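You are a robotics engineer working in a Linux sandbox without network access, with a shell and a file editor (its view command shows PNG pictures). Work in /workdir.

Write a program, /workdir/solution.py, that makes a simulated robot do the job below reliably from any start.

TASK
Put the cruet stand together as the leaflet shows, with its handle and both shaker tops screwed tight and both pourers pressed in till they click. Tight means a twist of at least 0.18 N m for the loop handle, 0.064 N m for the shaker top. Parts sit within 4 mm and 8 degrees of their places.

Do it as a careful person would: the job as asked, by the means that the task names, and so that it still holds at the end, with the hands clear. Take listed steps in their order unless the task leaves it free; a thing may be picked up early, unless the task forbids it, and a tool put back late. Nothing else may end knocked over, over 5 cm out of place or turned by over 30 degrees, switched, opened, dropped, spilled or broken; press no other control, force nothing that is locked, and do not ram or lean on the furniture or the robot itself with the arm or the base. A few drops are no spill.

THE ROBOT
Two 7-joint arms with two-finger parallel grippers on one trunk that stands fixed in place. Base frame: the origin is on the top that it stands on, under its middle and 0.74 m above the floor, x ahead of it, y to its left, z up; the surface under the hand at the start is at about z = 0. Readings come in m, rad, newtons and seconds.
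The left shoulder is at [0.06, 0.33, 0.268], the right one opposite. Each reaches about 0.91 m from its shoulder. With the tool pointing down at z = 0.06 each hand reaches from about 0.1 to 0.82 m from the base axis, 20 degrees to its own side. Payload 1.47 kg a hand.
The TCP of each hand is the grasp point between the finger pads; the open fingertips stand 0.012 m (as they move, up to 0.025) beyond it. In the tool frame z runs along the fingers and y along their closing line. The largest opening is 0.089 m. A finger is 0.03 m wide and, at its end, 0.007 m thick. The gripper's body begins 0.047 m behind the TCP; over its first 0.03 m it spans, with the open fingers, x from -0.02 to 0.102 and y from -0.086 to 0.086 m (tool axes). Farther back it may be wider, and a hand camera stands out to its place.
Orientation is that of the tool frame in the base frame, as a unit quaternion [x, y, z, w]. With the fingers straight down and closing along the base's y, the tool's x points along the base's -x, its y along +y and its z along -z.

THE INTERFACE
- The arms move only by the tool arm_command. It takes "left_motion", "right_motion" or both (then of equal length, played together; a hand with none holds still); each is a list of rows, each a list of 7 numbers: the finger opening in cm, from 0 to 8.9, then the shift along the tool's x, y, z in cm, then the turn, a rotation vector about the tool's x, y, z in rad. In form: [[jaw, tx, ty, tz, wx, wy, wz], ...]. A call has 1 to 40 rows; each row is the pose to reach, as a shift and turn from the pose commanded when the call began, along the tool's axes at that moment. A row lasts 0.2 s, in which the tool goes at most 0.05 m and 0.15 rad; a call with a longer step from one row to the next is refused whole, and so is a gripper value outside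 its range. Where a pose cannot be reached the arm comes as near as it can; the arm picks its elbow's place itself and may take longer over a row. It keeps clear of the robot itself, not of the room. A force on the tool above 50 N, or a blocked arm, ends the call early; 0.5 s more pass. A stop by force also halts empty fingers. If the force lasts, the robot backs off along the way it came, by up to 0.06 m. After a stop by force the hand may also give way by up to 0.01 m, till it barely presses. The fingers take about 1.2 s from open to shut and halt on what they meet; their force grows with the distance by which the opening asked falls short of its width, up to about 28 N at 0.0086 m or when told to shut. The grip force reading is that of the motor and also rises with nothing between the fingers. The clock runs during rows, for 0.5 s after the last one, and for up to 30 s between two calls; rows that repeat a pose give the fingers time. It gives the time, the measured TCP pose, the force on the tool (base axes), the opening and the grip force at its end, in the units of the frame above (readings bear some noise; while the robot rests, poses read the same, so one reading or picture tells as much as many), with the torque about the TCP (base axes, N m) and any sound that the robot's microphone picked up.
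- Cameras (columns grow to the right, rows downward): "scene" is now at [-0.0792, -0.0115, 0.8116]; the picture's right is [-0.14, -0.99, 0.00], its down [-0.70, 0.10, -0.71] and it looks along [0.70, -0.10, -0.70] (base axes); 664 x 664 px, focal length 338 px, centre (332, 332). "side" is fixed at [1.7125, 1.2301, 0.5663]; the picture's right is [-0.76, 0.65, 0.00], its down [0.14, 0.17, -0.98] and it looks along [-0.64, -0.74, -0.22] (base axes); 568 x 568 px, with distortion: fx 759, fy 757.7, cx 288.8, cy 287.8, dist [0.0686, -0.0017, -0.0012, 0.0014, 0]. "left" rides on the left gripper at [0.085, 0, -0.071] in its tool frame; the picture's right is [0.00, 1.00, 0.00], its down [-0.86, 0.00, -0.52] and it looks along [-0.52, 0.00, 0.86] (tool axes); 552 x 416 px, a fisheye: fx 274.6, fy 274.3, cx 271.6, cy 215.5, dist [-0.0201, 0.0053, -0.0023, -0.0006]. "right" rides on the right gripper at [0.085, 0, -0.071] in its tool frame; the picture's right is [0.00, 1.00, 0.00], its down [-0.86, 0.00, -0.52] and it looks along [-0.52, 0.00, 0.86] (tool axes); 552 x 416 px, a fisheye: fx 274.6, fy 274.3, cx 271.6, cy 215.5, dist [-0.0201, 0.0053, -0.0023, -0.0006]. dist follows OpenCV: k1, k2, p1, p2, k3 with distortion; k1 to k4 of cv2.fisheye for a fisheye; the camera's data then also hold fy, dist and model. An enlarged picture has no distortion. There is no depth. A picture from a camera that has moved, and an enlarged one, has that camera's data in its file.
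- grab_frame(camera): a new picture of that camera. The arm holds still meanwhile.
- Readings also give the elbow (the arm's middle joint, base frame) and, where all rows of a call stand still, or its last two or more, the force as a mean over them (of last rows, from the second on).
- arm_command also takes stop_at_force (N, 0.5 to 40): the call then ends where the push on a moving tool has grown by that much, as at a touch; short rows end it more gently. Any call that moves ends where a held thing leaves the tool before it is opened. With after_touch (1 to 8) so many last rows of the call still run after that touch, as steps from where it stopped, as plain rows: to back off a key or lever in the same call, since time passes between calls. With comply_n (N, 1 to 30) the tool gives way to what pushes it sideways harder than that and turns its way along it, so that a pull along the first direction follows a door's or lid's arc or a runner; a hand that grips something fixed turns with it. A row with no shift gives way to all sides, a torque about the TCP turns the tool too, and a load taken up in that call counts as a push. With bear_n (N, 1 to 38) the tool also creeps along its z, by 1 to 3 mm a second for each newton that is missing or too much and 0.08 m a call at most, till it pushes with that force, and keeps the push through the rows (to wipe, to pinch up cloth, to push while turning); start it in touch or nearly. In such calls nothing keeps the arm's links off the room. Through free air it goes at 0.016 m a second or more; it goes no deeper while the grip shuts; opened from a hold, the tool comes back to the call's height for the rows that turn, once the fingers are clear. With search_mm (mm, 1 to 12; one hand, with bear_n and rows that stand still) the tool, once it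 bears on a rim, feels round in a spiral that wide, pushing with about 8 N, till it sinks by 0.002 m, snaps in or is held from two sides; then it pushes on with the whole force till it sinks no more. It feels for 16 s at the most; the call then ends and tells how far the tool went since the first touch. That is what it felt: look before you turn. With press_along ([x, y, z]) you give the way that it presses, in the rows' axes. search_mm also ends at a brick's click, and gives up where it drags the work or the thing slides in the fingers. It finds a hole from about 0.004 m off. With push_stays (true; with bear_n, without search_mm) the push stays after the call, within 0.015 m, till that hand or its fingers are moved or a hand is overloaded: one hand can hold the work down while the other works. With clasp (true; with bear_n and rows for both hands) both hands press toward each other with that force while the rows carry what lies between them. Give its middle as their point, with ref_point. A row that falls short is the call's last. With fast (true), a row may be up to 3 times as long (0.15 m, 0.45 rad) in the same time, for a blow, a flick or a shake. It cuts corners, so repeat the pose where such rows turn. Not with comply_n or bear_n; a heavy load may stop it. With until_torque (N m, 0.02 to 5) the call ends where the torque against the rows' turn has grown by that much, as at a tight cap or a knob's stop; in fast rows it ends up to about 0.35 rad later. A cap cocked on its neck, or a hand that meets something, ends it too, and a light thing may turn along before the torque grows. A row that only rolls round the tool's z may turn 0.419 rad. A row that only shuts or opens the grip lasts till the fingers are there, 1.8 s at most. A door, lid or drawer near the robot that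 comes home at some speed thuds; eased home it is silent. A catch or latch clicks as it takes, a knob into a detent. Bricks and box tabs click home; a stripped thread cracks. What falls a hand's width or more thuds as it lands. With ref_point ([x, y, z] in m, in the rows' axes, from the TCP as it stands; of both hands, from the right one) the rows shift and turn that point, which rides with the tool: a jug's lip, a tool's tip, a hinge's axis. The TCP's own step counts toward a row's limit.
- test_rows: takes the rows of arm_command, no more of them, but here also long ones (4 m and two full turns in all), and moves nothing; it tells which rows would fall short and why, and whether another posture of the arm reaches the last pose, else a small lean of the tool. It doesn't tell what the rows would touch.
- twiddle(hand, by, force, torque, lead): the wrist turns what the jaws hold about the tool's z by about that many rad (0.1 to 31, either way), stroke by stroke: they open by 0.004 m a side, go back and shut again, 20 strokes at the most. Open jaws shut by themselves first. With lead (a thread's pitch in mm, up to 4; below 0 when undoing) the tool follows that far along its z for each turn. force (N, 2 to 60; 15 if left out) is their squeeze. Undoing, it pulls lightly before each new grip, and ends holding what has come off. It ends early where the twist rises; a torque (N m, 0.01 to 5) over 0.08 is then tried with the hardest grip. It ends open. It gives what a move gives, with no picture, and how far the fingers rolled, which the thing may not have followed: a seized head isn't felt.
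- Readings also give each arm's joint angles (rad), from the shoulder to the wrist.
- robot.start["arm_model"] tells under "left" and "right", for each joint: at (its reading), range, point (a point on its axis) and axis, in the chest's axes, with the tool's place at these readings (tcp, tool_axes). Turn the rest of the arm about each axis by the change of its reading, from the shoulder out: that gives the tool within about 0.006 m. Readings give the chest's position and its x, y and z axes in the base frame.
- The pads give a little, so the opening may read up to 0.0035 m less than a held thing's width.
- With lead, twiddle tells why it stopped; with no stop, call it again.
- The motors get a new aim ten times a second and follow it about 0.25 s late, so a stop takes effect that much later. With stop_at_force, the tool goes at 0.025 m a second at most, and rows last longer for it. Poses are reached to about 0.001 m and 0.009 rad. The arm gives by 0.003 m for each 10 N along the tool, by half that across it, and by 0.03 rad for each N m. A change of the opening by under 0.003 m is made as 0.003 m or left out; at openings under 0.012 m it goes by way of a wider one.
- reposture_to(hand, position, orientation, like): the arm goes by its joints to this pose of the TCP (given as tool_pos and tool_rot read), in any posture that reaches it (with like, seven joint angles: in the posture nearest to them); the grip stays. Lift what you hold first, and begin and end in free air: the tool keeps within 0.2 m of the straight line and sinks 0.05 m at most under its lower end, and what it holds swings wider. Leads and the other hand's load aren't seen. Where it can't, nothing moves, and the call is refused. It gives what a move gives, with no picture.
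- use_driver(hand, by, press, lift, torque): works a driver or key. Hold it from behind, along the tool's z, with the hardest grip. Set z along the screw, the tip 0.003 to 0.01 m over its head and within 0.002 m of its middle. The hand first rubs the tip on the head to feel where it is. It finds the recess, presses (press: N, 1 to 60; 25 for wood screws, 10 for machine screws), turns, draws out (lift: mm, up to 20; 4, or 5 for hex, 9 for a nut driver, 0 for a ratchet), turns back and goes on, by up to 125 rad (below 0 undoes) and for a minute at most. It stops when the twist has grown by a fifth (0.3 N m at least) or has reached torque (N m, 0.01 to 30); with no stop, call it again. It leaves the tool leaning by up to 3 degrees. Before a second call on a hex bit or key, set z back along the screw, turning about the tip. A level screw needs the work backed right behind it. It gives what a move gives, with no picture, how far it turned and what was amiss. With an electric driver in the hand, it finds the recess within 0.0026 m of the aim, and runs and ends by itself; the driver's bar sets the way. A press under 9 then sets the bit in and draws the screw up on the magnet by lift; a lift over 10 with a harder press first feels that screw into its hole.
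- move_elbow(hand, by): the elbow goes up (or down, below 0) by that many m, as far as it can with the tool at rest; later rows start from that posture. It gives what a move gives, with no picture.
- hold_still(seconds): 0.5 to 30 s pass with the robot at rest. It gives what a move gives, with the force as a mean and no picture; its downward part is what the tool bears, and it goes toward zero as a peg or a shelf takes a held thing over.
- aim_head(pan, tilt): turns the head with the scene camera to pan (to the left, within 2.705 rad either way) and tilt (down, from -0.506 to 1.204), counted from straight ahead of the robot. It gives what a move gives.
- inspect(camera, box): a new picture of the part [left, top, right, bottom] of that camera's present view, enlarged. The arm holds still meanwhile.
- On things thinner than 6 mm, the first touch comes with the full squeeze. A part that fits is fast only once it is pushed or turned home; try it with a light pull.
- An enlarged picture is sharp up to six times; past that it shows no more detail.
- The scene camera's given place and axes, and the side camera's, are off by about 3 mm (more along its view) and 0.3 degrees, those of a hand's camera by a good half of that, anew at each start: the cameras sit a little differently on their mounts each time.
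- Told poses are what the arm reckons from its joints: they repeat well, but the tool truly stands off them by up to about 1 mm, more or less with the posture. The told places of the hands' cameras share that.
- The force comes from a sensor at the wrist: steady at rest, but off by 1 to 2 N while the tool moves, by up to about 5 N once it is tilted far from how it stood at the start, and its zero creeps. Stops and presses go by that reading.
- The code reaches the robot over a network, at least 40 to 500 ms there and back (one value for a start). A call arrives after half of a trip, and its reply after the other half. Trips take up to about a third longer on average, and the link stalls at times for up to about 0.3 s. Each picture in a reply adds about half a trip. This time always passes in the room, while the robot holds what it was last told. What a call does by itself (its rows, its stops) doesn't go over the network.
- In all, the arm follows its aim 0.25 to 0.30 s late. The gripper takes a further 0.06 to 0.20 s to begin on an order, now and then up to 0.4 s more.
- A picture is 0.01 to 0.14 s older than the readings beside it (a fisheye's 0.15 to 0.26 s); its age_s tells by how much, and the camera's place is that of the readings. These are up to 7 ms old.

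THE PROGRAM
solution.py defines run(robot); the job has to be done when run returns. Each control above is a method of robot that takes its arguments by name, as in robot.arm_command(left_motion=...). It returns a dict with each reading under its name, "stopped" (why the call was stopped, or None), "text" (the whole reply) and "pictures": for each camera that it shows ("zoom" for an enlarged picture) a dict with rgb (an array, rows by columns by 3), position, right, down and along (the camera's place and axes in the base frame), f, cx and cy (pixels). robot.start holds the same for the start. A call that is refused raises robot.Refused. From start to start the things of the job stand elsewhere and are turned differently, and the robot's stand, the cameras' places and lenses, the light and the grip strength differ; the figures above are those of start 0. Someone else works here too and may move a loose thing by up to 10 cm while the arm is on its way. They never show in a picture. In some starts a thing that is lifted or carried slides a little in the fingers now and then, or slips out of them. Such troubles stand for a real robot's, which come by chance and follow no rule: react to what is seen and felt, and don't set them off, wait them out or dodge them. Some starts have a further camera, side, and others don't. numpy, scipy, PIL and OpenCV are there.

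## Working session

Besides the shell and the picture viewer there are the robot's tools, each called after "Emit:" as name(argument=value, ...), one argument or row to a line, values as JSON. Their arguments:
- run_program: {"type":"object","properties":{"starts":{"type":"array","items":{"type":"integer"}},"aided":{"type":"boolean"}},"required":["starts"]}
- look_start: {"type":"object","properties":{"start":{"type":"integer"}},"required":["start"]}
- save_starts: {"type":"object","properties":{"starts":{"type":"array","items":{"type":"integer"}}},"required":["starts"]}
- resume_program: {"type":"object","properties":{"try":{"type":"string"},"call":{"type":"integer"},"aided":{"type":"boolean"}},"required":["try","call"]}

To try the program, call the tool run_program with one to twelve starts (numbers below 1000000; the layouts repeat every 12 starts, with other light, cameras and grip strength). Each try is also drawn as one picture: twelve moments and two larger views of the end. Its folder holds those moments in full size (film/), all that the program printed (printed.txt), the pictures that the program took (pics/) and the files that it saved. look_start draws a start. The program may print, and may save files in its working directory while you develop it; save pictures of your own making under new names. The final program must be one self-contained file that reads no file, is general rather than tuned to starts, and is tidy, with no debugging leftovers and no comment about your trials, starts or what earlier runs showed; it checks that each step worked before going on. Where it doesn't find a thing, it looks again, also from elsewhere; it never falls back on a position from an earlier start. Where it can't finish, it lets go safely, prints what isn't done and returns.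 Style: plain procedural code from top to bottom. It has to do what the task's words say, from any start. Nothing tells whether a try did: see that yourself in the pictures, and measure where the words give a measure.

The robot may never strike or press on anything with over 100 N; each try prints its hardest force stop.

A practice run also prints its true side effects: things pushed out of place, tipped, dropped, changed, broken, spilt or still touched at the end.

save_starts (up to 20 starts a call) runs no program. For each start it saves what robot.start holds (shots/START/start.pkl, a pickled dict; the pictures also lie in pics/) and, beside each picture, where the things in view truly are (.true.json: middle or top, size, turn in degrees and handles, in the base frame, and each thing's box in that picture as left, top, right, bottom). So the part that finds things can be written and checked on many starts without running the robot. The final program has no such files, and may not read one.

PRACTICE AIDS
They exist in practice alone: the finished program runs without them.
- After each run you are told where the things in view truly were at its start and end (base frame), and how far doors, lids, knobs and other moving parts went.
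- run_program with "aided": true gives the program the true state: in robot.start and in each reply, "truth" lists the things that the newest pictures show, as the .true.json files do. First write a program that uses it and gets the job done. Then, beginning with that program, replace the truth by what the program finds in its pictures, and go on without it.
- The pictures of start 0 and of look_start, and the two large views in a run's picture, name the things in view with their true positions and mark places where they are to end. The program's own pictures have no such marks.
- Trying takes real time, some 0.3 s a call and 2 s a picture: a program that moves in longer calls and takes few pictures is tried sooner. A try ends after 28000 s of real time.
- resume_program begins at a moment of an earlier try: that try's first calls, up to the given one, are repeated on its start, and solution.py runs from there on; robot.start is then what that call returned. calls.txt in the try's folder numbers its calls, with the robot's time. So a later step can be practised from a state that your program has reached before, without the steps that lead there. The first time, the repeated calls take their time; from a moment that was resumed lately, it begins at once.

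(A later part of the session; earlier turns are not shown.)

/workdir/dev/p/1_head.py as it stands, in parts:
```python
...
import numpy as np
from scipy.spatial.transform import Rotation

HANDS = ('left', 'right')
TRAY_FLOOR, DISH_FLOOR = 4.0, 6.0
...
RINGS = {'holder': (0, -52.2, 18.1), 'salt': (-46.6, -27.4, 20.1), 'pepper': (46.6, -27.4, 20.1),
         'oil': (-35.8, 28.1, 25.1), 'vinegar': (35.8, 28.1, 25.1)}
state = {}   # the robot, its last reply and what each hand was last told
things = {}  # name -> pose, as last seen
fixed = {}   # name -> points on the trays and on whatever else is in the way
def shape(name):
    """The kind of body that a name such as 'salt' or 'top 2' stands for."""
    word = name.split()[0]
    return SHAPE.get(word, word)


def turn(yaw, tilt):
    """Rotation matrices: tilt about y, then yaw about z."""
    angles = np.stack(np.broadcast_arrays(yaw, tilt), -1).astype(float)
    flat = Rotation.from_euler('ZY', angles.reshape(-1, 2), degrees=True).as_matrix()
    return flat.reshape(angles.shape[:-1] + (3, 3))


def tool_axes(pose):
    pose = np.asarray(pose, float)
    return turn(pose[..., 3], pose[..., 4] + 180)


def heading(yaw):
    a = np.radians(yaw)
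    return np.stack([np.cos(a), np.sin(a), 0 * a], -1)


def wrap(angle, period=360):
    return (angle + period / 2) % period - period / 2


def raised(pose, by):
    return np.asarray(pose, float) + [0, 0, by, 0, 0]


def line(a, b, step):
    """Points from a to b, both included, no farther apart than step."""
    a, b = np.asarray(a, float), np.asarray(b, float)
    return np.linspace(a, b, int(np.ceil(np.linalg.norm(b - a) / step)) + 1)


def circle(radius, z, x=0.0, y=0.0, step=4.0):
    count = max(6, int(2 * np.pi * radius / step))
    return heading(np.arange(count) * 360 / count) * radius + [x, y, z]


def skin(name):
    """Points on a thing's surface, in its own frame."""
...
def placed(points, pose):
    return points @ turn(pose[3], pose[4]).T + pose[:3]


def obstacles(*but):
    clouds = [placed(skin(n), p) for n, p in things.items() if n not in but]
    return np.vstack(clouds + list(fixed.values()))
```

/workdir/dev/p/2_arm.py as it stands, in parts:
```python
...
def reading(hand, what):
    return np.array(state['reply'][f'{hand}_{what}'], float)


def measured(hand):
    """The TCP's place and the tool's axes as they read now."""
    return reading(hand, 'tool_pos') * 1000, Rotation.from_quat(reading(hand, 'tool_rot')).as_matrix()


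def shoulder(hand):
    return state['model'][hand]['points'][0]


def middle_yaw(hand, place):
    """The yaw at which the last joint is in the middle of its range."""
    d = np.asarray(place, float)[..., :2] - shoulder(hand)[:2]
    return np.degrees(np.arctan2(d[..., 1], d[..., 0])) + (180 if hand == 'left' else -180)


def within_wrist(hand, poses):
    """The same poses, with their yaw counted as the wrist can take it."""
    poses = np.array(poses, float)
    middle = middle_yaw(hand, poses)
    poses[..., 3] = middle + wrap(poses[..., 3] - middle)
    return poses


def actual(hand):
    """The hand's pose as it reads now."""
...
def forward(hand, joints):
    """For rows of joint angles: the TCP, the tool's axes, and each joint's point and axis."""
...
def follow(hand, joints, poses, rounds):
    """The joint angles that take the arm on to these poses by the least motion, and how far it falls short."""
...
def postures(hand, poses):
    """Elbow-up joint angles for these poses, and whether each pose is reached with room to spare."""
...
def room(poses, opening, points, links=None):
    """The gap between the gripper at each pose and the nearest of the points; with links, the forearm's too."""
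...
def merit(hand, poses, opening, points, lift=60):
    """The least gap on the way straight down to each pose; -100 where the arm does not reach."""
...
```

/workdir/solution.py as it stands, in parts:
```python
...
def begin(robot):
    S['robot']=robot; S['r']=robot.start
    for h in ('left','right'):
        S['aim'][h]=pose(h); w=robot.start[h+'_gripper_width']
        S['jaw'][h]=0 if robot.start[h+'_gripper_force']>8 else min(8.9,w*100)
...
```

```bash
cd /workdir; sed -i 's/^from scipy.spatial.transform import Rotation/from scipy.spatial import cKDTree\nfrom scipy.spatial.transform import Rotation/' dev/p/1_head.py; cat > dev/p/3_move.py <<'EOF'


# ---------------------------------------------------------------- moves

def send(hand, poses, **options):
    """Plays the poses as one call, and keeps track of the pose that the arm has been told."""
    poses = np.atleast_2d(poses)
    place, axes = state['aim'][hand]
    turns = Rotation.from_matrix(axes.T @ tool_axes(poses)).as_rotvec()
    rows = np.hstack([np.full((len(poses), 1), state['jaw'][hand] / 10), (poses[:, :3] - place) @ axes / 10, turns])
    reply = call('arm_command', **{f'{hand}_motion': rows.tolist()}, **options)
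    state['pose'][hand] = poses[-1]
    state['aim'][hand] = poses[-1, :3], tool_axes(poses[-1])
    if reply['stopped'] or 'bear_n' in options:
        state['pose'][hand] = poses[np.argmin(np.linalg.norm(poses - actual(hand), axis=1))]
        state['pose'][hand] = actual(hand)
        state['aim'][hand] = measured(hand)
    return reply


def move(hand, goal, step=35, swing=8, **options):
    """Goes straight to the goal, by at most step mm and swing degrees a row. Returns why it stopped, if it did."""
    start = state['pose'][hand]
    span = np.asarray(goal, float) - start
    count = int(max(1, np.ceil(np.linalg.norm(span[:3]) / step), np.ceil(np.linalg.norm(span[3:]) / swing)))
    poses = np.linspace(start, goal, count + 1)[1:]
    for part in np.array_split(poses, int(np.ceil(max(count / 39, np.linalg.norm(span[3:]) / 185)))):
        stopped = send(hand, np.vstack([part, part[-1]]), **options)['stopped']
        if stopped:
            return stopped
    return None


def glide(hand, goal, step=35, swing=8):
    """A move through free air. Where the hand ends tells how far off the told pose has crept."""
    stopped = move(hand, goal, step, swing)
    place, axes = measured(hand)
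    aim_place, aim_axes = state['aim'][hand]
    off = np.linalg.norm(place - aim_place)
    share = 1 if off > 1.5 else 0.3
    twist = Rotation.from_matrix(axes @ aim_axes.T).as_rotvec()
    state['aim'][hand] = aim_place + share * (place - aim_place), Rotation.from_rotvec(share * twist).as_matrix() @ aim_axes
    if stopped or off > 25:
        state['pose'][hand] = actual(hand)
        raise RuntimeError(f'the {hand} hand did not get where it should: {stopped or "it fell short"}')
    if off > 1.5:
        move(hand, goal)


def set_jaws(hand, opening):
    """Opens or shuts the fingers; returns the opening that they reach."""
    state['jaw'][hand] = opening
    call('arm_command', **{f'{hand}_motion': [[opening / 10, 0, 0, 0, 0, 0, 0]] * 2})
    return reading(hand, 'gripper_width') * 1000


def path_is_good(hand, corners, points, margin):
    """Whether the arm can follow the corners, with the hand and what it holds clear of the points."""
    poses = np.vstack([line(a, b, 20) for a, b in zip(corners, corners[1:])])
    level = np.vstack([line(a, b, 20) for a, b in zip(corners[1:-2], corners[2:-1])])
    opening = reading(hand, 'gripper_width') * 1000
    if room(level, opening, points).min() < margin:
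        return False
    if state['held'][hand]:
        name, place, axes = state['held'][hand]
        load = skin(name)[::3] @ axes.T + place
        swept = np.einsum('nij,kj->nki', tool_axes(level), load) + level[:, None, :3]
        if swept[..., 2].min() < margin or cKDTree(points).query(swept, distance_upper_bound=margin)[0].min() < margin:
            return False
    joints = [reading(hand, 'joint angles')[None]]
    for pose in poses:
        angles, short = follow(hand, joints[-1], pose[None], 2)
        if short[0] > 2 or np.abs(angles - joints[-1]).max() > 0.7:
            return False
        joints.append(angles)
    return room(poses, opening, fixed['trunk'], forward(hand, np.vstack(joints[1:]))[2]).min() > 0


def travel(hand, goal):
    """Takes the hand up, over and down to the goal, no higher than it has to."""
    start, goal = state['pose'][hand], np.asarray(goal, float)
    if np.abs(goal - start).max() < 12:
        return glide(hand, goal)
    held = state['held'][hand]
    points = obstacles(held and held[0])
    hub = shoulder(hand) + 470 * heading(middle_yaw(hand, (start + goal) / 2) + 180)
    upright = start[4] if held and start[4] == goal[4] else 0
    for detour in (False, True):
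        for height in np.arange(min(start[2], goal[2]), 380, 20):
            corners = [start, raised(start, max(0, height - start[2])), raised(goal, max(0, height - goal[2])), goal]
            if detour:
                corners[2:2] = [np.array([*hub[:2], height, yaw, upright]) for yaw in (start[3], goal[3])]
            if path_is_good(hand, corners, points, 14):
                for corner in corners[1:]:
                    if np.abs(corner - state['pose'][hand]).max() > 0.1:
                        glide(hand, corner, 25 if held else 45)
                return
    raise RuntimeError(f'the {hand} hand finds no free way')


def rest_pose(hand):
    side = 1 if hand == 'left' else -1
    return np.array([420, 360 * side, 340, 180 * side, 15.0])


def park(hand):
    if np.abs(state['pose'][hand] - rest_pose(hand)).max() > 5:
        travel(hand, rest_pose(hand))


def use(hand):
    """Gets the other hand out of the way, and straightens this arm's elbow if it has wandered."""
    park(HANDS[hand == 'left'])
    if abs(reading(hand, 'joint angles')[2]) > 0.6:
        park(hand)
        pose = state['pose'][hand]
        call('reposture_to', hand=hand, position=(pose[:3] / 1000).tolist(), like=postures(hand, pose)[0][0].tolist(),
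             orientation=Rotation.from_matrix(tool_axes(pose)).as_quat().tolist())
        state['aim'][hand] = measured(hand)


def push(hand, newtons, rest):
    """Bears down with about that force more than the rest reading, and with little force sideways."""
    for _ in range(4):
        lack = [0, 0, newtons] - (reading(hand, 'ft_force') - rest)
        if abs(lack[2]) < 1.5 and np.abs(lack[:2]).max() < 2.5:
            break
        move(hand, state['pose'][hand] - [*np.clip(lack * [0.25, 0.25, 0.65], -9, 9), 0, 0], step=4)
EOF
cat > dev/p/4_aided.py <<'EOF'


import sys
NAMES={'cruet stand dish':'dish','ring carrier':'carrier','oil cruet':'oil','vinegar cruet':'vinegar','salt shaker':'salt','pepper shaker':'pepper','toothpick holder':'holder','loop handle':'handle','pourer':'pourer','shaker top':'top'}
_call=call
VERB=[1]
def call(control,**args):
    r=_call(control,**args)
    if control=='arm_command':
        h='left' if 'left_motion' in args else 'right'
        import re
        extra=[l for l in r['text'].split('\n') if not re.match(r'(time|left_|right_|chest|head)',l)]
        if VERB[0] or extra:
            f=sys._getframe(1); names=[]
            while f and len(names)<3:
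                if f.f_code.co_name not in('send','move','glide'): names.append(f.f_code.co_name)
                f=f.f_back
            print(f"{r['time']:.0f} {'<'.join(names[:2])} {h[0]} {np.round(actual(h),1).tolist()} F{r[h+'_ft_force']} T{r[h+'_ft_torque'][2]} w{r[h+'_gripper_width']*1000:.1f} g{r[h+'_gripper_force']:.0f}",*[e[:200] for e in extra])
    return r
def true_poses(truth):
    out=[]
    for t in truth:
        n=NAMES.get(t['name'])
        if not n: continue
        c=np.array(t['centre'])*1000; L=t['size'][2]*1000
        p=np.array([*(c-turn(t['yaw'],t['tilt'])@[0,0,L/2]),t['yaw'],t['tilt']])
        if t['tilt']<10: p=np.array([c[0],c[1],t['foot_top_z'][0]*1000,t['yaw'],0])
        if n=='carrier': p[:3]+=turn(t['yaw'],0)@[0,8.55,0]
        out.append((n,p,c))
    return out
def centre(name): return placed(np.array([0,0,27. if 'pourer' in name else 9]),things[name])
def snap(hand,P,size):
    p,R=measured(hand); d=(P-p)@R-[85,0,-71]; x,y,z=d[1],d@[-0.856,0,-0.517],d@[-0.517,0,0.856]
    rr=np.hypot(x,y); th=np.arctan2(rr,z); u,v=271.6+274.6*th*x/rr,215.5+274.6*th*y/rr
    half=min(207,274.6*np.arctan(size/np.linalg.norm(d))); u=np.clip(u,half,552-half); v=np.clip(v,half,416-half)
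    return call('inspect',camera=hand,box=[int(u-half),int(v-half),int(u+half),int(v+half)])
def look(hand,*names):
    r=snap(hand,centre(names[0])+[0,0,20],110 if names[0] in('dish','carrier') else 55)
    T=true_poses(r['truth']+call('grab_frame',camera='scene')['truth'])
    for name in names:
        c=[t for t in T if t[0]==name.split()[0]]
        if not c: print('   not seen',name); continue
        n,p,cc=min(c,key=lambda t:np.linalg.norm(t[2]-centre(name)))
        if n=='pourer' and p[4]>45:
            p[3]=things[name][3]; p[:3]=cc-turn(p[3],p[4])@[0,0,27]
        things[name]=p; print('   LOOK',name,np.round(p,1).tolist())
    return True
def survey():
    truth=list(state['robot'].start['truth'])
    fixed['trunk']=np.array([[310-u*0.53,y,u] for u in range(0,266,15) for y in range(-480,330,15)])
    for h in HANDS: park(h); truth+=call('grab_frame',camera=h)['truth']
    for n,p,c in true_poses(truth):
        if n in('top','pourer'):
            if any(k.startswith(n) and np.linalg.norm(centre(k)-c)<15 for k in things): continue
            n+=' 2' if n+' 1' in things else ' 1'
        things.setdefault(n,p)
    for t in truth:
        if 'tray' in t['name']:
            c=np.array(t['centre'])*1000; k=[(-130,-160),(130,-160),(130,160),(-130,160),(-130,-160)]
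            rim=np.vstack([line([*a,0],[*b,0],4) for a,b in zip(k,k[1:])])
            fixed[t['name']]=placed(rim,[c[0],c[1],2*c[2],t['yaw'],0])
            if t['name'][0]=='r':
                state['tray']=np.array([c[0],c[1],4,t['yaw'],0])
                for i,y in enumerate((35,105)): things[f'socket {i}']=np.array([*placed(np.array([83.,y,0]),state['tray']),0,0])
                fixed['trunk']=np.array([[c[0]-205-u*0.53,y,u] for u in range(0,266,15) for y in range(-480,330,15)])
        if 't-shirt' in t['name']:
            c=np.array(t['centre'])*1000; fixed['cloth']=np.vstack([circle(r,z,c[0]+20,c[1],8) for r,z in((110,10),(105,40),(90,70),(70,100),(40,130))])
EOF
cat > dev/p/5_task.py <<'EOF'


# ---------------------------------------------------------------- taking and setting down

# For each kind of thing: the height over its foot that the pads reach down to, its width there,
# the fingers' opening, and the pitches of the hand in the order of preference.
GRIP = {
    'dish': (50, 8, 40, [0]), 'carrier': (43, 18, 40, [0]), 'handle': (51, 8, 40, [0]),
    'holder': (36, 28, 40, [30, -30, 20, -20]), 'shaker': (36, 32, 44, [30, -30, 20, -20]),
    'top': (2, 32, 44, [30, -30, 20, -20]), 'cruet': (98, 21, 34, [0]), 'pourer': (0, 24, 34, [45, 30]),
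}
AROUND = np.arange(0, 360, 10.0)


def grips(hand, name, pose, pitch):
    """The hand's poses that hold the thing, were it at this pose."""
    kind = shape(name)
    yaws = {'dish': pose[3] + AROUND[::9], 'carrier': pose[3] + AROUND[::9], 'handle': pose[3] + AROUND[::18]}.get(kind, AROUND)
    height = pose[2] + GRIP[kind][0] + (27.7 if pitch else 25)
    return within_wrist(hand, [[pose[0], pose[1], height, yaw, pitch] for yaw in yaws])


def best(hand, poses, opening, points):
    """The pose with the most room, and that room. Among roomy poses the wrist's middle is preferred."""
    gaps = merit(hand, poses, opening, points)
    i = np.argmax(np.minimum(gaps, 12) - np.abs(poses[:, 3] - middle_yaw(hand, poses)) / 100)
    return poses[i], gaps[i]


def hold(hand, name):
    """Notes that the hand holds the thing where both are now."""
    place, axes = measured(hand)
    pose = things[name]
    state['held'][hand] = name, axes.T @ (pose[:3] - place), axes.T @ turn(pose[3], pose[4])


def take(hand, name, options):
    """Looks at the thing from close by, and shuts the fingers on it at the best of options(pose)."""
    _, width, opening, _ = GRIP[shape(name)]
    use(hand)
    for _ in range(5):
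        grip, gap = best(hand, options(things[name]), opening, obstacles(name))
        print('   take',name,np.round(grip).tolist(),round(gap,1))
        if gap < 0.5:
            raise RuntimeError(f'no way to take the {name}')
        state['jaw'][hand] = opening
        travel(hand, raised(grip, 60))
        look(hand, name)
        poses = options(things[name])
        near = poses[np.argmin(np.linalg.norm(poses - grip, axis=1))]
        if np.abs(near - grip).max() > 10:
            continue
        glide(hand, raised(near, 45))
        if not move(hand, near, step=6, stop_at_force=6) and abs(set_jaws(hand, 0) - width) < 3:
            return hold(hand, name)
        set_jaws(hand, opening)
        glide(hand, raised(near, 60))
    raise RuntimeError(f'the {name} could not be taken')


def carrying_to(hand, pose, yaw, pitch):
    """The hand's pose, at this yaw and pitch, that brings the foot of what it holds to the place."""
    foot = tool_axes([0, 0, 0, yaw, pitch]) @ state['held'][hand][1]
    return np.array([*(np.asarray(pose)[:3] - foot), yaw, pitch])


def release(hand):
    """Opens the fingers, notes where the thing is left and lifts the hand off it."""
    name, place, axes = state['held'][hand]
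    tcp, tool = measured(hand)
    axes = tool @ axes
    tilt = np.degrees(np.arccos(min(1, axes[2, 2])))
    toward = axes[:, 2] if tilt > 45 else axes[:, 0]
    things[name] = np.array([*(tcp + tool @ place), np.degrees(np.arctan2(toward[1], toward[0])), tilt * (tilt > 45)])
    set_jaws(hand, GRIP[shape(name)][2])
    state['held'][hand] = None
    glide(hand, raised(actual(hand), 60), step=15)


def seat(hand, goal, entry):
    """Lowers what the hand holds to the goal. It meets its seat entry mm higher, and feels for it if it has to."""
    glide(hand, raised(goal, entry + 6))
    move(hand, raised(goal, -3), step=3, stop_at_force=5)
    return actual(hand)[2] - goal[2]


def ring_pose(name):
    return np.array([*placed(np.array([*RINGS[name][:2], 0]), things['carrier']), 0, 0])


# ---------------------------------------------------------------- the steps

def turn_stand(hand, by):
    """Turns the whole stand clockwise on the table, by its handle."""
    take(hand, 'handle', lambda pose: np.array([g for g in grips(hand, 'handle', pose, 0) if g[3] - by > middle_yaw(hand, g) - 160]))
    move(hand, state['pose'][hand] - [0, 0, 0, by, 0], swing=6)
    release(hand)
    turn_things(by)
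    look(hand, 'dish', 'carrier', 'handle', *[n for n in on_stand() if n not in ('dish', 'carrier', 'handle')])


def on_stand():
    return [n for n, p in things.items() if np.linalg.norm(p[:2] - things['dish'][:2]) < 75]


def turn_things(by):
    axis = things['dish'][:3] * [1, 1, 0]
    for name in on_stand():
        pose = things[name]
        things[name] = np.array([*(turn(-by, 0) @ (pose[:3] - axis) + axis), pose[3] - by, pose[4]])


def present(hand, rate, enough):
    """Turns the stand, if need be, till rate() finds enough room for the work at hand."""
    rates, kept = [], dict(things)
    for by in range(0, 360, 20):
        turn_things(by)
        rates.append((min(rate(), enough), -by))
        things.update(kept)
        if rates[-1][0] >= enough:
            break
    by = -max(rates)[1]
    print('   present',np.round(rates).tolist())
    for part in range(int(np.ceil(by / 130))):
        turn_stand(hand, by / np.ceil(by / 130))


def nearer_hand(name):
    return min(HANDS, key=lambda hand: np.linalg.norm(things[name][:2] - shoulder(hand)[:2]))


def place_dish():
    hand = nearer_hand('dish')
    points = obstacles('dish')
    tree = cKDTree(points[points[:, 2] < 30, :2])
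    spots = np.array([[x, y] for x in range(470, 561, 10) for y in range(-200, 201, 10)], float)
    cost = np.linalg.norm(spots - [500, 10], axis=1) + 10 * np.maximum(0, 112 - tree.query(spots)[0])
    spot = spots[np.argmin(cost)]
    take(hand, 'dish', lambda pose: grips(hand, 'dish', pose, 0))
    goal = carrying_to(hand, [*spot, 0], state['pose'][hand][3] + wrap(10 - things['dish'][3], 90), 0)
    glide(hand, raised(state['pose'][hand], 10), step=10)
    glide(hand, raised(goal, 10), step=20)
    seat(hand, goal, 0)
    release(hand)
    look(hand, 'dish')


def fit_carrier():
    hand = nearer_hand('carrier')
    facing = things['dish'][3] + wrap(200 - things['dish'][3], 360) // 90 * 90
    def options(pose):
        poses = grips(hand, 'carrier', pose, 0)
        ends = poses[:, 3] + wrap(facing - pose[3])
        return poses[np.abs(ends - middle_yaw(hand, things['dish'])) < 140]
    take(hand, 'carrier', options)
    yaw = state['pose'][hand][3] + wrap(facing - things['carrier'][3])
    travel(hand, carrying_to(hand, raised(things['dish'], 115), yaw, 0))
    look(hand, 'dish')
    yaw += wrap(things['dish'][3] - facing, 90)
    print('   seat', seat(hand, carrying_to(hand, raised(things['dish'], DISH_FLOOR), yaw, 0), 82))
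    release(hand)
    look(hand, 'dish', 'carrier')


def fit_handle():
    hand = nearer_hand('handle')
    take(hand, 'handle', lambda pose: grips(hand, 'handle', pose, 0))
    middle = middle_yaw(hand, things['dish'])
    yaw = middle + 70 + wrap(things['carrier'][3] + 20 - middle - 70, 180)
    travel(hand, carrying_to(hand, raised(things['dish'], 115), yaw, 0))
    look(hand, 'dish', 'carrier')
    goal = carrying_to(hand, raised(things['dish'], 78), yaw, 0)
    rest = reading(hand, 'ft_force')
    print('   seat', seat(hand, goal, 10))
    for stroke in range(14):
        move(hand, raised(goal, -2 - stroke / 2))
        if move(hand, raised(goal, -2.5 - stroke / 2) - [0, 0, 0, 180, 0], swing=8, until_torque=0.1):
            break
        move(hand, raised(state['pose'][hand], 2))
        set_jaws(hand, 68)
        move(hand, raised(goal, -0.5 - stroke / 2), swing=23)
        set_jaws(hand, 0)
    before = state['pose'][hand]
    push(hand, 16, rest)
    move(hand, state['pose'][hand] - [0, 0, 0, 30, 0], swing=1.5, until_torque=0.24)
    move(hand, raised(actual(hand), 1))
    release(hand)
    look(hand, 'dish', 'carrier', 'handle')


def plan_setting(hand, name, pose, but=()):
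    """The best pitch to carry the thing by, the hand's pose that sets it at the pose, and the room there."""
    _, _, opening, pitches = GRIP[shape(name)]
    plans = []
    for pitch in pitches:
        goal, gap = best(hand, grips(hand, name, pose, pitch), opening, obstacles(name, *but))
        if gap > 0:
            gap = min(gap, best(hand, grips(hand, name, things[name], pitch), opening, obstacles(name))[1])
        plans.append((min(gap, 5), -len(plans), goal))
        if gap >= 5:
            break
    gap, _, goal = max(plans)
    return goal, gap


def fill_ring(name):
    hand = nearer_hand(name)
    present(hand, lambda: plan_setting(hand, name, ring_pose(name), ['carrier'])[1], 5)
    goal, _ = plan_setting(hand, name, ring_pose(name), ['carrier'])
    take(hand, name, lambda pose: grips(hand, name, pose, goal[4]))
    travel(hand, carrying_to(hand, raised(ring_pose(name), 55), *goal[3:]))
    look(hand, 'dish', 'carrier')
    print('   seat', seat(hand, carrying_to(hand, ring_pose(name), *goal[3:]), 32))
    release(hand)
    look(hand, name)


def stroke_range(hand, name, shaker):
    """The widest run of poses, counter-clockwise, through which the hand can turn a top on the shaker."""
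    runs = [[]]
    for pitch in GRIP['top'][3][:2]:
        poses = grips(hand, name, raised(things[shaker], 52), pitch)
        poses = poses[np.argsort(poses[:, 3])]
        runs.append([])
        for pose, gap in zip(poses, merit(hand, poses, 40, obstacles(name, shaker), lift=20)):
            runs[-1].append(pose) if gap > 2.5 else runs.append([])
    return max(runs, key=len)


def twist(hand, count=6):
    return np.mean([call('hold_still', seconds=0.5)[f'{hand}_ft_torque'][2] for _ in range(count)])


def fit_top(name, shaker):
    hand = nearer_hand(name)
    present(hand, lambda: len(stroke_range(hand, name, shaker)), 7)
    run = stroke_range(hand, name, shaker)
    first, span, pitch = run[-1][3], run[-1][3] - run[0][3], run[0][4]
    print('   stroke',first,span,pitch)
    take(hand, name, lambda pose: grips(hand, name, pose, pitch))
    travel(hand, carrying_to(hand, raised(things[shaker], 85), first - span / 2, pitch))
    look(hand, shaker)
    glide(hand, carrying_to(hand, raised(things[shaker], 75), first, pitch))
    goal = carrying_to(hand, raised(things[shaker], 56), first, pitch)
    rest = reading(hand, 'ft_force')
    print('   seat', seat(hand, goal, 6))
    turned = 0
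    while turned < 900:
        goal[2] = things[shaker][2] + 56 + 29.7 + 3 - min(6, turned / 130)
        if turned:
            glide(hand, goal)
            set_jaws(hand, 0)
        move(hand, raised(state['pose'][hand], -8))
        move(hand, state['pose'][hand] - [0, 0, 0, span, 0])
        turned += span
        if turned > 700:
            loaded = twist(hand)
        move(hand, raised(state['pose'][hand], 8))
        set_jaws(hand, 40)
        if turned > 700:
            print('   TWIST', turned, loaded - twist(hand))
    release(hand)
    look(hand, name, shaker)


def pourer_grip(hand, pose, pitch, flip=0):
    """The hand's pose that holds a lying pourer by its collar, the wrist leaning toward the spout."""
    collar = placed(np.array([0, 0, 18.0]), pose)
    grip = np.array([0, 0, 0, pose[3] + flip, pitch])
    reach = 20 if pitch else 14.5
    grip[:3] = collar - reach * tool_axes(grip)[:, 2]
    grip[2] = max(grip[2], collar[2] - 10.5 + (27.7 if pitch else 25))
    return within_wrist(hand, grip)


def pourer_settings(hand, cruet, pitch):
    poses = within_wrist(hand, [[*things[cruet][:2], things[cruet][2] + 118, yaw, pitch - 90] for yaw in AROUND])
    poses[:, :3] -= 20 * tool_axes(poses)[:, :, 2]
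    return poses


def relay(hand, name):
    take(hand, name, lambda pose: np.array([pourer_grip(hand, pose, 0, flip) for flip in (0, 180)]))
    points = obstacles(name)
    spots = np.array([placed(np.array([x, y, 0.0]), state['tray']) for x in range(-90, 91, 15) for y in range(-90, 91, 15)])
    spot = spots[np.argmax(cKDTree(points[:, :2]).query(spots[:, :2])[0])]
    toward = middle_yaw(hand, spot) - 90
    yaw = within_wrist(hand, [*spot, state['pose'][hand][3] + toward - things[name][3], 0])[3]
    goal = carrying_to(hand, spot + [0, 0, 12] - 18 * heading(toward), yaw, 0)
    travel(hand, raised(goal, 30))
    print('   seat', seat(hand, goal, 0))
    release(hand)
    look(hand, name)


def fit_pourer(name, cruet):
    hand = nearer_hand(name)
    pitch = 45
    if best(hand, pourer_grip(hand, things[name], pitch)[None], 34, obstacles(name))[1] < 3:
        relay(hand, name)
    present(hand, lambda: best(hand, pourer_settings(hand, cruet, pitch), 34, obstacles(name, cruet))[1], 10)
    goal, _ = best(hand, pourer_settings(hand, cruet, pitch), 34, obstacles(name, cruet))
    take(hand, name, lambda pose: pourer_grip(hand, pose, pitch)[None])
    travel(hand, carrying_to(hand, raised(things[cruet], 130), *goal[3:]))
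    look(hand, cruet, name)
    print('   seat', seat(hand, carrying_to(hand, raised(things[cruet], 98), *goal[3:]), 12))
    look(hand, name, cruet)
    release(hand)
    look(hand, name, cruet)
    poses = within_wrist(hand, [[*things[name][:2], things[cruet][2] + 124 + 25, yaw, 0] for yaw in AROUND])
    goal, gap = best(hand, poses, 12, obstacles(name, cruet))
    state['jaw'][hand] = 12
    travel(hand, raised(goal, 55))
    look(hand, name, cruet)
    goal[:2] = things[name][:2]
    glide(hand, raised(goal, 20))
    move(hand, raised(goal, -8), step=3, stop_at_force=4)
    for _ in range(8):
        move(hand, raised(state['pose'][hand], -3))
    glide(hand, raised(goal, 55))
    look(hand, name, cruet)


def run(robot):
    begin(robot)
    survey()
    place_dish()
    fit_carrier()
    fit_handle()
    for name in ('holder', 'pepper', 'salt'):
        fill_ring(name)
    fit_top('top 1', 'salt')
    fit_top('top 2', 'pepper')
    for name in ('oil', 'vinegar'):
        fill_ring(name)
    fit_pourer('pourer 1', 'vinegar')
    fit_pourer('pourer 2', 'oil')
    for hand in HANDS:
        park(hand)
EOF
cat dev/p/{1_head,2_arm,3_move,4_aided,5_task}.py > solution.py; python3 -c "import ast;ast.parse(open('solution.py').read())"
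```

```text
(no output)
```

Emit:
run_program(
  starts=[4],
  aided=true,
)

```text
start 4: the program crashed; ended at 541 s after 284 calls; force stops 0; side effects: cruet handle is still touched; picture: runs/020_start4/film.png
truly, at the start (base frame, m): cruet stand dish middle [0.627, -0.084, 0.044], turned -78.0 degrees; ring carrier middle [0.467, -0.416, 0.038], turned 93.0 degrees; oil cruet middle [0.619, -0.353, 0.059], turned 93.0 degrees; vinegar cruet middle [0.447, 0.105, 0.059], turned 90.0 degrees; salt shaker middle [0.547, 0.105, 0.035], turned 90.0 degrees; pepper shaker middle [0.623, -0.433, 0.035], turned 93.0 degrees; toothpick holder middle [0.637, 0.1, 0.038], turned 90.0 degrees; loop handle middle [0.566, -0.511, 0.052], turned 93.0 degrees; pourer middle [0.485, 0.283, 0.016], turned -39.0 degrees; pourer middle [0.657, 0.176, 0.016], turned 58.0 degrees; shaker top middle [0.591, 0.345, 0.009], turned -152.0 degrees; shaker top middle [0.556, 0.157, 0.013], turned -49.0 degrees; cruet leaflet middle [0.219, -0.264, 0.133], turned 91.0 degrees; right cruet tray middle [0.547, 0.175, 0.008], turned 90.0 degrees
truly, at the end (base frame, m): cruet stand dish middle [0.499, -0.071, 0.045], turned -80.0 degrees; ring carrier middle [0.498, -0.063, 0.041], turned -171.0 degrees; oil cruet middle [0.619, -0.354, 0.059], turned 93.0 degrees; vinegar cruet middle [0.447, 0.105, 0.059], turned 90.0 degrees; salt shaker middle [0.54, -0.037, 0.038], turned -151.0 degrees; pepper shaker middle [0.449, -0.051, 0.037], turned -56.0 degrees; toothpick holder middle [0.491, -0.019, 0.041], turned -50.0 degrees; loop handle middle [0.498, -0.071, 0.123], turned -157.0 degrees; pourer middle [0.484, 0.281, 0.016], turned -122.0 degrees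; pourer middle [0.659, 0.175, 0.016], turned -31.0 degrees; shaker top middle [0.54, -0.037, 0.067], turned 138.0 degrees; shaker top middle [0.556, 0.157, 0.013], turned -49.0 degrees; right cruet tray middle [0.547, 0.175, 0.008], turned 90.0 degrees; cruet leaflet middle [0.219, -0.264, 0.133], turned 91.0 degrees; left cruet tray middle [0.522, -0.433, 0.01], turned 93.0 degrees
ts allow a turn about the tool's z of: [3.142, -4.363]
515 fit_top<run l [542.1, -38.2, 88.8, 109.7, 30.3] F[-2.6, 3.3, 12.1] T-0.01 w31.9 g28 left joints allow a turn about the tool's z of: [3.142, -4.363]
519 fit_top<run l [542.7, -37.6, 88.1, 0.2, 29.3] F[2.3, -0.5, 10.3] T0.06 w31.9 g27 left joints allow a turn about the tool's z of: [0.698, -5.585]
528 fit_top<run l [541.3, -36.8, 88.6, 0.1, 30.0] F[1.4, -0.3, -0.1] T0.01 w31.9 g28 left joints allow a turn about the tool's z of: [0.698, -5.585]
530 set_jaws<fit_top l [541.2, -36.9, 88.6, 0.1, 30.0] F[0.5, -0.1, -0.2] T0.01 w40.0 g0 left joints allow a turn about the tool's z of: [0.698, -5.585]
   TWIST 990.0 0.021666666666666664
538 set_jaws<release l [541.2, -36.9, 88.5, 0.1, 30.0] F[0.6, -0.2, 0.0] T0.01 w44.0 g0 left joints allow a turn about the tool's z of: [0.698, -5.585]
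540 release<fit_top l [541.1, -36.3, 147.2, 0.3, 29.4] F[3.4, -0.3, -3.2] T0.09 w44.0 g0 left joints allow a turn about the tool's z of: [0.0, 0.0]
   LOOK top 1 [540.0, -37.0, 58.0, 138.0, 0.0]
   LOOK salt [540.0, -37.0, 8.0, -151.0, 0.0]
   present [[5, 0], [5, -20], [7, -40]]
Traceback (most recent call last):
  File "solution.py", line 782, in run
    fit_top('top 2', 'pepper')
    ~~~~~~~^^^^^^^^^^^^^^^^^^^
  File "solution.py", line 685, in fit_top
    present(hand, lambda: len(stroke_range(hand, name, shaker)), 7)
    ~~~~~~~^^^^^^^^^^^^^^^^^^^^^^^^^^^^^^^^^^^^^^^^^^^^^^^^^^^^^^^^
  File "solution.py", line 574, in present
    turn_stand(hand, by / np.ceil(by / 130))
    ~~~~~~~~~~^^^^^^^^^^^^^^^^^^^^^^^^^^^^^^
  File "solution.py", line 544, in turn_stand
    take(hand, 'handle', lambda pose: np.array([g for g in grips(hand, 'handle', pose, 0) if g[3] - by > middle_yaw(hand, g) - 160]))
    ~~~~^^^^^^^^^^^^^^^^^^^^^^^^^^^^^^^^^^^^^^^^^^^^^^^^^^^^^^^^^^^^^^^^^^^^^^^^^^^^^^^^^^^^^^^^^^^^^^^^^^^^^^^^^^^^^^^^^^^^^^^^^^^^^
  File "solution.py", line 489, in take
    use(hand)
    ~~~^^^^^^
  File "solution.py", line 369, in use
    park(hand)
    ~~~~^^^^^^
  File "solution.py", line 362, in park
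    travel(hand, rest_pose(hand))
    ~~~~~~^^^^^^^^^^^^^^^^^^^^^^^
  File "solution.py", line 352, in travel
    raise RuntimeError(f'the {hand} hand finds no free way')
RuntimeError: the left hand finds no free way
```

```bash
cd /workdir; ls dev/p; sed 's/ \(left\|right\) joints allow.*//' runs/020_start4/printed.txt | grep -v "^[0-9]* \(travel\|set_jaws<take\|set_jaws<release\)" | cut -c1-170 | head -120
```

```text
1_head.py
2_arm.py
3_move.py
4_aided.py
5_task.py
   take dish [627.0, -84.0, 75.0, -168.0, 0.0] 40.0
   LOOK dish [584.0, -158.0, 0.0, -80.0, 0.0]
   take dish [584.0, -158.0, 75.0, -170.0, 0.0] 40.0
   LOOK dish [584.0, -158.0, 0.0, -80.0, 0.0]
19 take<place_dish r [584.3, -158.3, 119.4, -169.8, -0.2] F[-0.3, 0.1, -0.1] T0.0 w40.3 g0
22 take<place_dish r [584.3, -157.8, 74.9, -169.9, -0.2] F[0.0, -0.1, -0.1] T0.0 w40.3 g0
25 place_dish<run r [584.2, -158.5, 85.1, -169.8, 0.0] F[-0.1, -0.2, -4.8] T0.0 w8.1 g27
28 place_dish<run r [499.5, -69.9, 85.3, -169.8, 0.1] F[-0.1, -0.2, -4.8] T0.01 w8.1 g28
29 seat<place_dish r [500.6, -70.0, 81.1, -169.8, 0.0] F[0.1, -0.4, -4.7] T0.0 w8.1 g28
30 seat<place_dish r [500.6, -69.9, 75.1, -170.4, -0.1] F[-0.2, -0.3, -3.2] T0.0 w8.1 g28
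34 release<place_dish r [500.4, -69.5, 135.1, -170.4, -0.1] F[-0.1, 0.0, -0.2] T0.01 w39.5 g0
   LOOK dish [500.0, -70.0, 0.0, -81.0, 0.0]
   take carrier [458.0, -416.0, 72.0, -177.0, 0.0] 40.0
   LOOK carrier [458.5, -416.4, 4.0, 93.0, 0.0]
40 take<fit_carrier r [458.4, -416.5, 116.7, -177.0, 0.1] F[0.0, -0.5, -0.2] T0.01 w39.5 g0
42 take<fit_carrier r [457.9, -416.8, 71.2, -177.0, 0.1] F[-0.1, -0.3, 0.1] T0.0 w39.5 g0
   LOOK dish [500.0, -70.0, 0.0, -81.0, 0.0]
52 seat<fit_carrier r [500.1, -70.8, 161.4, -80.9, 0.0] F[0.1, -0.3, -1.7] T0.0 w17.9 g28
59 seat<fit_carrier r [500.4, -70.7, 73.3, -80.9, 0.1] F[0.6, -0.5, -0.3] T0.01 w17.9 g28
   seat -0.10019618753501902
63 release<fit_carrier r [500.4, -70.7, 133.4, -80.9, 0.0] F[-0.1, -0.2, -0.5] T0.01 w39.5 g0
   LOOK dish [500.0, -70.0, 0.0, -81.0, 0.0]
   LOOK carrier [500.3, -69.4, 6.0, -171.0, 0.0]
   take handle [566.0, -511.0, 80.0, -267.0, 0.0] 40.0
   LOOK handle [566.0, -511.0, 4.0, 93.0, 0.0]
72 take<fit_handle r [565.7, -511.4, 125.3, -267.0, 0.2] F[0.1, 0.0, -0.4] T0.0 w39.5 g0
75 take<fit_handle r [565.7, -510.8, 80.1, -267.0, 0.2] F[0.0, -0.1, -0.5] T0.01 w39.5 g0
   LOOK dish [500.0, -70.0, 0.0, -81.0, 0.0]
   LOOK carrier [500.3, -69.4, 6.0, -171.0, 0.0]
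85 seat<fit_handle r [499.6, -70.9, 170.7, -151.0, -0.1] F[0.0, 0.0, -1.7] T0.0 w8.1 g28
88 seat<fit_handle r [499.6, -69.6, 154.0, -150.9, -0.0] F[-0.5, 0.1, -0.3] T0.03 w8.1 g28
   seat -0.20027548347246693
89 fit_handle<run r [499.7, -69.6, 154.0, -150.9, -0.0] F[-3.5, -0.9, 2.4] T0.01 w8.1 g27
95 fit_handle<run r [500.3, -69.7, 153.5, 28.8, -0.1] F[-1.4, 2.2, 3.6] T0.03 w8.1 g28
96 fit_handle<run r [500.3, -69.7, 153.5, -331.2, -0.1] F[0.6, 3.4, -0.2] T0.02 w8.1 g28
98 set_jaws<fit_handle r [500.4, -70.7, 153.3, -331.0, 0.1] F[0.0, 0.1, -0.3] T0.0 w68.0 g0
101 fit_handle<run r [500.6, -70.6, 153.7, -510.9, 0.0] F[-0.1, 0.0, -0.6] T-0.01 w68.0 g0
103 set_jaws<fit_handle r [500.3, -69.7, 153.3, -150.9, 0.1] F[-1.5, 2.2, -0.5] T0.0 w8.1 g28
104 fit_handle<run r [500.3, -69.7, 153.3, -150.9, 0.1] F[-0.8, 2.4, 0.5] T-0.01 w8.1 g28
112 fit_handle<run r [499.9, -69.8, 152.8, -330.9, -0.1] F[-3.0, 0.6, 3.6] T0.03 w8.1 g27
113 fit_handle<run r [499.9, -69.8, 152.8, -330.9, -0.1] F[-0.9, 0.9, -0.2] T0.01 w8.1 g28
115 set_jaws<fit_handle r [500.4, -70.4, 152.8, -330.9, -0.1] F[0.1, -0.2, -0.4] T0.01 w67.5 g0
118 fit_handle<run r [500.2, -70.2, 153.0, -151.0, 0.1] F[0.2, -0.1, -0.4] T0.0 w67.5 g0
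120 set_jaws<fit_handle r [500.1, -69.9, 153.0, -151.0, 0.1] F[-0.6, 0.7, -0.6] T0.02 w8.1 g28
121 fit_handle<run r [500.1, -69.9, 153.0, -151.0, 0.1] F[-1.1, 1.6, 2.4] T0.01 w8.1 g28
127 fit_handle<run r [500.3, -69.9, 152.5, -330.9, 0.1] F[-2.0, 1.8, 2.9] T0.03 w8.1 g28
128 fit_handle<run r [500.3, -69.9, 152.5, -330.9, 0.1] F[-0.1, 2.7, -0.4] T0.03 w8.1 g28
131 set_jaws<fit_handle r [500.0, -70.5, 152.6, -331.0, 0.1] F[0.1, -0.1, -0.4] T0.01 w68.3 g0
133 fit_handle<run r [500.0, -70.6, 152.6, -510.9, 0.2] F[0.0, 0.1, -0.6] T0.0 w68.3 g0
136 set_jaws<fit_handle r [499.5, -70.2, 152.3, -151.0, 0.1] F[-0.7, 1.9, -0.4] T0.03 w8.1 g28
137 fit_handle<run r [499.6, -70.2, 152.3, -151.0, 0.1] F[-4.0, 0.5, 2.2] T0.04 w8.1 g28
142 fit_handle<run r [500.5, -69.7, 151.8, 29.0, 0.1] F[-2.4, 1.8, 2.9] T0.03 w8.1 g28
144 fit_handle<run r [500.5, -69.7, 151.8, -331.0, 0.1] F[-0.5, 3.1, -0.3] T0.01 w8.1 g28
146 set_jaws<fit_handle r [500.6, -71.0, 151.8, -331.1, 0.1] F[0.2, 0.0, -0.1] T0.0 w67.5 g0
148 fit_handle<run r [500.4, -70.1, 152.6, -151.1, -0.2] F[0.0, -0.2, -0.3] T0.01 w67.5 g0
151 set_jaws<fit_handle r [500.1, -69.9, 152.3, -151.1, -0.3] F[-0.9, 1.2, -0.5] T0.02 w8.1 g28
152 fit_handle<run r [500.1, -69.9, 152.3, -151.1, -0.3] F[-1.3, 1.6, 2.6] T0.0 w8.1 g28
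158 fit_handle<run r [500.0, -70.2, 151.8, 29.0, -0.2] F[-2.0, 0.8, 3.6] T0.04 w8.1 g27
160 fit_handle<run r [500.0, -70.2, 151.7, -331.0, -0.2] F[-0.4, 1.3, 0.0] T0.02 w8.1 g28
162 set_jaws<fit_handle r [500.1, -70.7, 151.7, -331.1, -0.3] F[-0.1, -0.1, -0.3] T0.01 w68.3 g0
164 fit_handle<run r [500.4, -70.0, 151.3, -510.9, -0.1] F[0.0, -0.2, -0.4] T0.01 w68.3 g0
166 set_jaws<fit_handle r [500.2, -69.8, 152.1, -151.0, -0.1] F[0.2, 0.5, 0.3] T0.02 w8.1 g28
168 fit_handle<run r [500.2, -69.8, 152.1, -150.9, -0.1] F[-0.6, 1.2, 3.3] T0.01 w8.1 g28
174 fit_handle<run r [499.9, -70.0, 151.6, -330.9, -0.1] F[-1.5, -0.8, 3.8] T0.04 w8.1 g28
176 fit_handle<run r [499.9, -70.0, 151.6, -330.9, -0.1] F[-0.5, -0.4, 2.1] T0.03 w8.1 g27
178 set_jaws<fit_handle r [500.1, -70.1, 151.0, -330.9, -0.0] F[0.1, -0.1, -0.5] T0.01 w68.0 g0
180 fit_handle<run r [499.9, -70.6, 150.6, -151.0, 0.1] F[0.1, 0.0, -0.8] T0.01 w68.0 g0
182 set_jaws<fit_handle r [499.7, -70.1, 150.7, -151.0, 0.1] F[-0.7, 1.3, -0.5] T0.01 w8.1 g28
184 fit_handle<run r [499.7, -70.1, 150.7, -151.0, 0.1] F[-3.9, 0.1, 2.1] T0.03 w8.1 g28
190 fit_handle<run r [500.6, -69.7, 150.3, 29.0, 0.1] F[-2.4, 1.9, 2.7] T0.04 w8.1 g28
191 fit_handle<run r [500.7, -69.8, 150.3, -331.0, 0.1] F[-0.5, 3.2, -0.3] T0.0 w8.1 g28
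193 set_jaws<fit_handle r [500.3, -70.0, 150.3, -331.2, 0.1] F[0.2, -0.2, -0.3] T0.01 w68.0 g0
195 fit_handle<run r [500.3, -70.8, 150.8, -510.9, 0.1] F[0.0, 0.0, -0.3] T0.0 w68.0 g0
198 set_jaws<fit_handle r [499.9, -70.4, 150.4, -151.0, 0.1] F[-0.6, 1.1, -0.4] T0.03 w8.1 g28
199 fit_handle<run r [499.9, -70.4, 150.4, -151.0, 0.1] F[-2.3, -0.3, 3.5] T0.03 w8.1 g28
204 fit_handle<run r [500.5, -69.8, 150.2, -330.8, 0.1] F[-2.2, 0.9, 4.6] T0.1 w8.1 g28
206 fit_handle<run r [500.5, -69.9, 150.2, -330.9, -0.0] F[0.8, 2.9, -0.5] T0.0 w8.1 g28
208 set_jaws<fit_handle r [500.0, -70.2, 150.4, -331.0, 0.1] F[0.0, 0.2, -0.5] T0.01 w68.0 g0
210 fit_handle<run r [500.3, -70.3, 150.6, -151.0, -0.2] F[0.2, -0.3, -0.7] T0.01 w68.0 g0
213 set_jaws<fit_handle r [500.1, -70.3, 150.4, -151.0, -0.3] F[0.9, 0.7, -0.7] T0.06 w8.1 g28
214 fit_handle<run r [500.1, -70.4, 150.3, -151.0, -0.2] F[-1.6, -0.9, 4.3] T0.08 w8.1 g28
215 fit_handle<run r [500.0, -70.4, 150.3, -155.9, -0.2] F[-1.3, 0.2, -0.3] T-0.08 w8.1 g28
217 push<fit_handle r [500.0, -70.5, 150.3, -155.8, -0.1] F[-8.9, -4.7, 16.9] T-0.08 w8.1 g28
218 push<fit_handle r [500.0, -70.5, 150.2, -155.8, 0.0] F[-0.5, -0.4, 9.9] T-0.07 w8.1 g28
219 push<fit_handle r [499.9, -70.5, 150.2, -155.7, 0.2] F[-3.5, -2.2, 14.4] T-0.06 w8.1 g28
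220 push<fit_handle r [499.8, -70.6, 150.1, -155.8, 0.4] F[-1.9, -0.9, 15.2] T-0.04 w8.1 g27
222 fit_handle<run r [499.9, -70.7, 150.3, -156.7, 0.5] F[-1.7, -0.5, 1.0] T-0.16 w8.1 g28
224 fit_handle<run r [499.8, -70.6, 150.5, -156.5, 0.3] F[-1.7, -1.4, -3.4] T-0.01 w8.1 g28
229 release<fit_handle r [499.7, -70.2, 208.9, -156.5, 0.3] F[-0.1, 0.0, -0.5] T0.01 w39.5 g0
   LOOK dish [500.0, -71.0, 0.0, -80.0, 0.0]
   LOOK carrier [499.3, -70.4, 6.0, -171.0, 0.0]
   LOOK handle [500.0, -71.0, 74.0, -156.0, 0.0]
   present [[5, 0]]
   take holder [637.0, 100.0, 68.0, 190.0, 30.0] 32.8
   LOOK holder [637.0, 100.0, 4.0, 90.0, 0.0]
240 take<fill_ring l [637.3, 100.3, 113.1, 190.0, 29.8] F[0.0, 0.1, -0.7] T-0.02 w39.5 g0
243 take<fill_ring l [637.0, 100.5, 68.2, 190.0, 29.8] F[-0.2, 0.3, -0.5] T-0.03 w39.5 g0
   LOOK dish [500.0, -71.0, 0.0, -80.0, 0.0]
   LOOK carrier [499.3, -70.4, 6.0, -171.0, 0.0]
256 seat<fill_ring l [491.5, -19.6, 108.4, 49.8, 29.7] F[0.3, 0.1, -0.4] T0.0 w27.7 g28
260 seat<fill_ring l [492.0, -19.2, 70.2, 50.4, 29.8] F[0.2, 0.2, -0.1] T0.05 w27.7 g28
   seat 0.003031134619675413
263 release<fill_ring l [492.1, -19.6, 130.3, 50.4, 29.8] F[-0.1, 0.4, -0.2] T0.03 w39.5 g0
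   LOOK holder [491.0, -19.0, 6.0, -50.0, 0.0]
   present [[5, 0]]
   take pepper [623.0, -433.0, 68.0, -200.0, -20.0] 17.7
   LOOK pepper [623.0, -433.0, 4.0, 93.0, 0.0]
277 take<fill_ring r [623.0, -433.5, 112.8, -199.6, -20.3] F[-0.2, -0.4, -0.3] T-0.02 w43.7 g0
280 take<fill_ring r [623.0, -433.2, 67.5, -200.2, -20.2] F[-0.3, 0.0, -0.3] T0.0 w43.7 g0
   LOOK dish [500.0, -71.0, 0.0, -80.0, 0.0]
   LOOK carrier [499.3, -70.4, 6.0, -171.0, 0.0]
295 seat<fill_ring r [449.0, -51.1, 106.6, 10.2, -19.7] F[-0.4, -0.1, -1.5] T0.02 w31.9 g28
299 seat<fill_ring r [449.5, -51.0, 69.5, 10.2, -19.7] F[-0.8, -0.9, -0.3] T0.01 w31.9 g27
   seat 0.0012716875427543073
302 release<fill_ring r [449.3, -50.8, 130.0, 10.2, -19.8] F[-0.6, 0.3, -0.5] T-0.02 w44.0 g0
   LOOK pepper [449.0, -51.0, 6.0, -56.0, 0.0]
   present [[5, 0]]
   take salt [547.0, 105.0, 68.0, 160.0, -30.0] 24.1
   LOOK salt [547.0, 105.0, 4.0, 90.0, 0.0]
323 take<fill_ring l [546.3, 104.8, 112.6, 159.9, -30.0] F[0.7, -0.5, 0.0] T0.0 w43.7 g0
```

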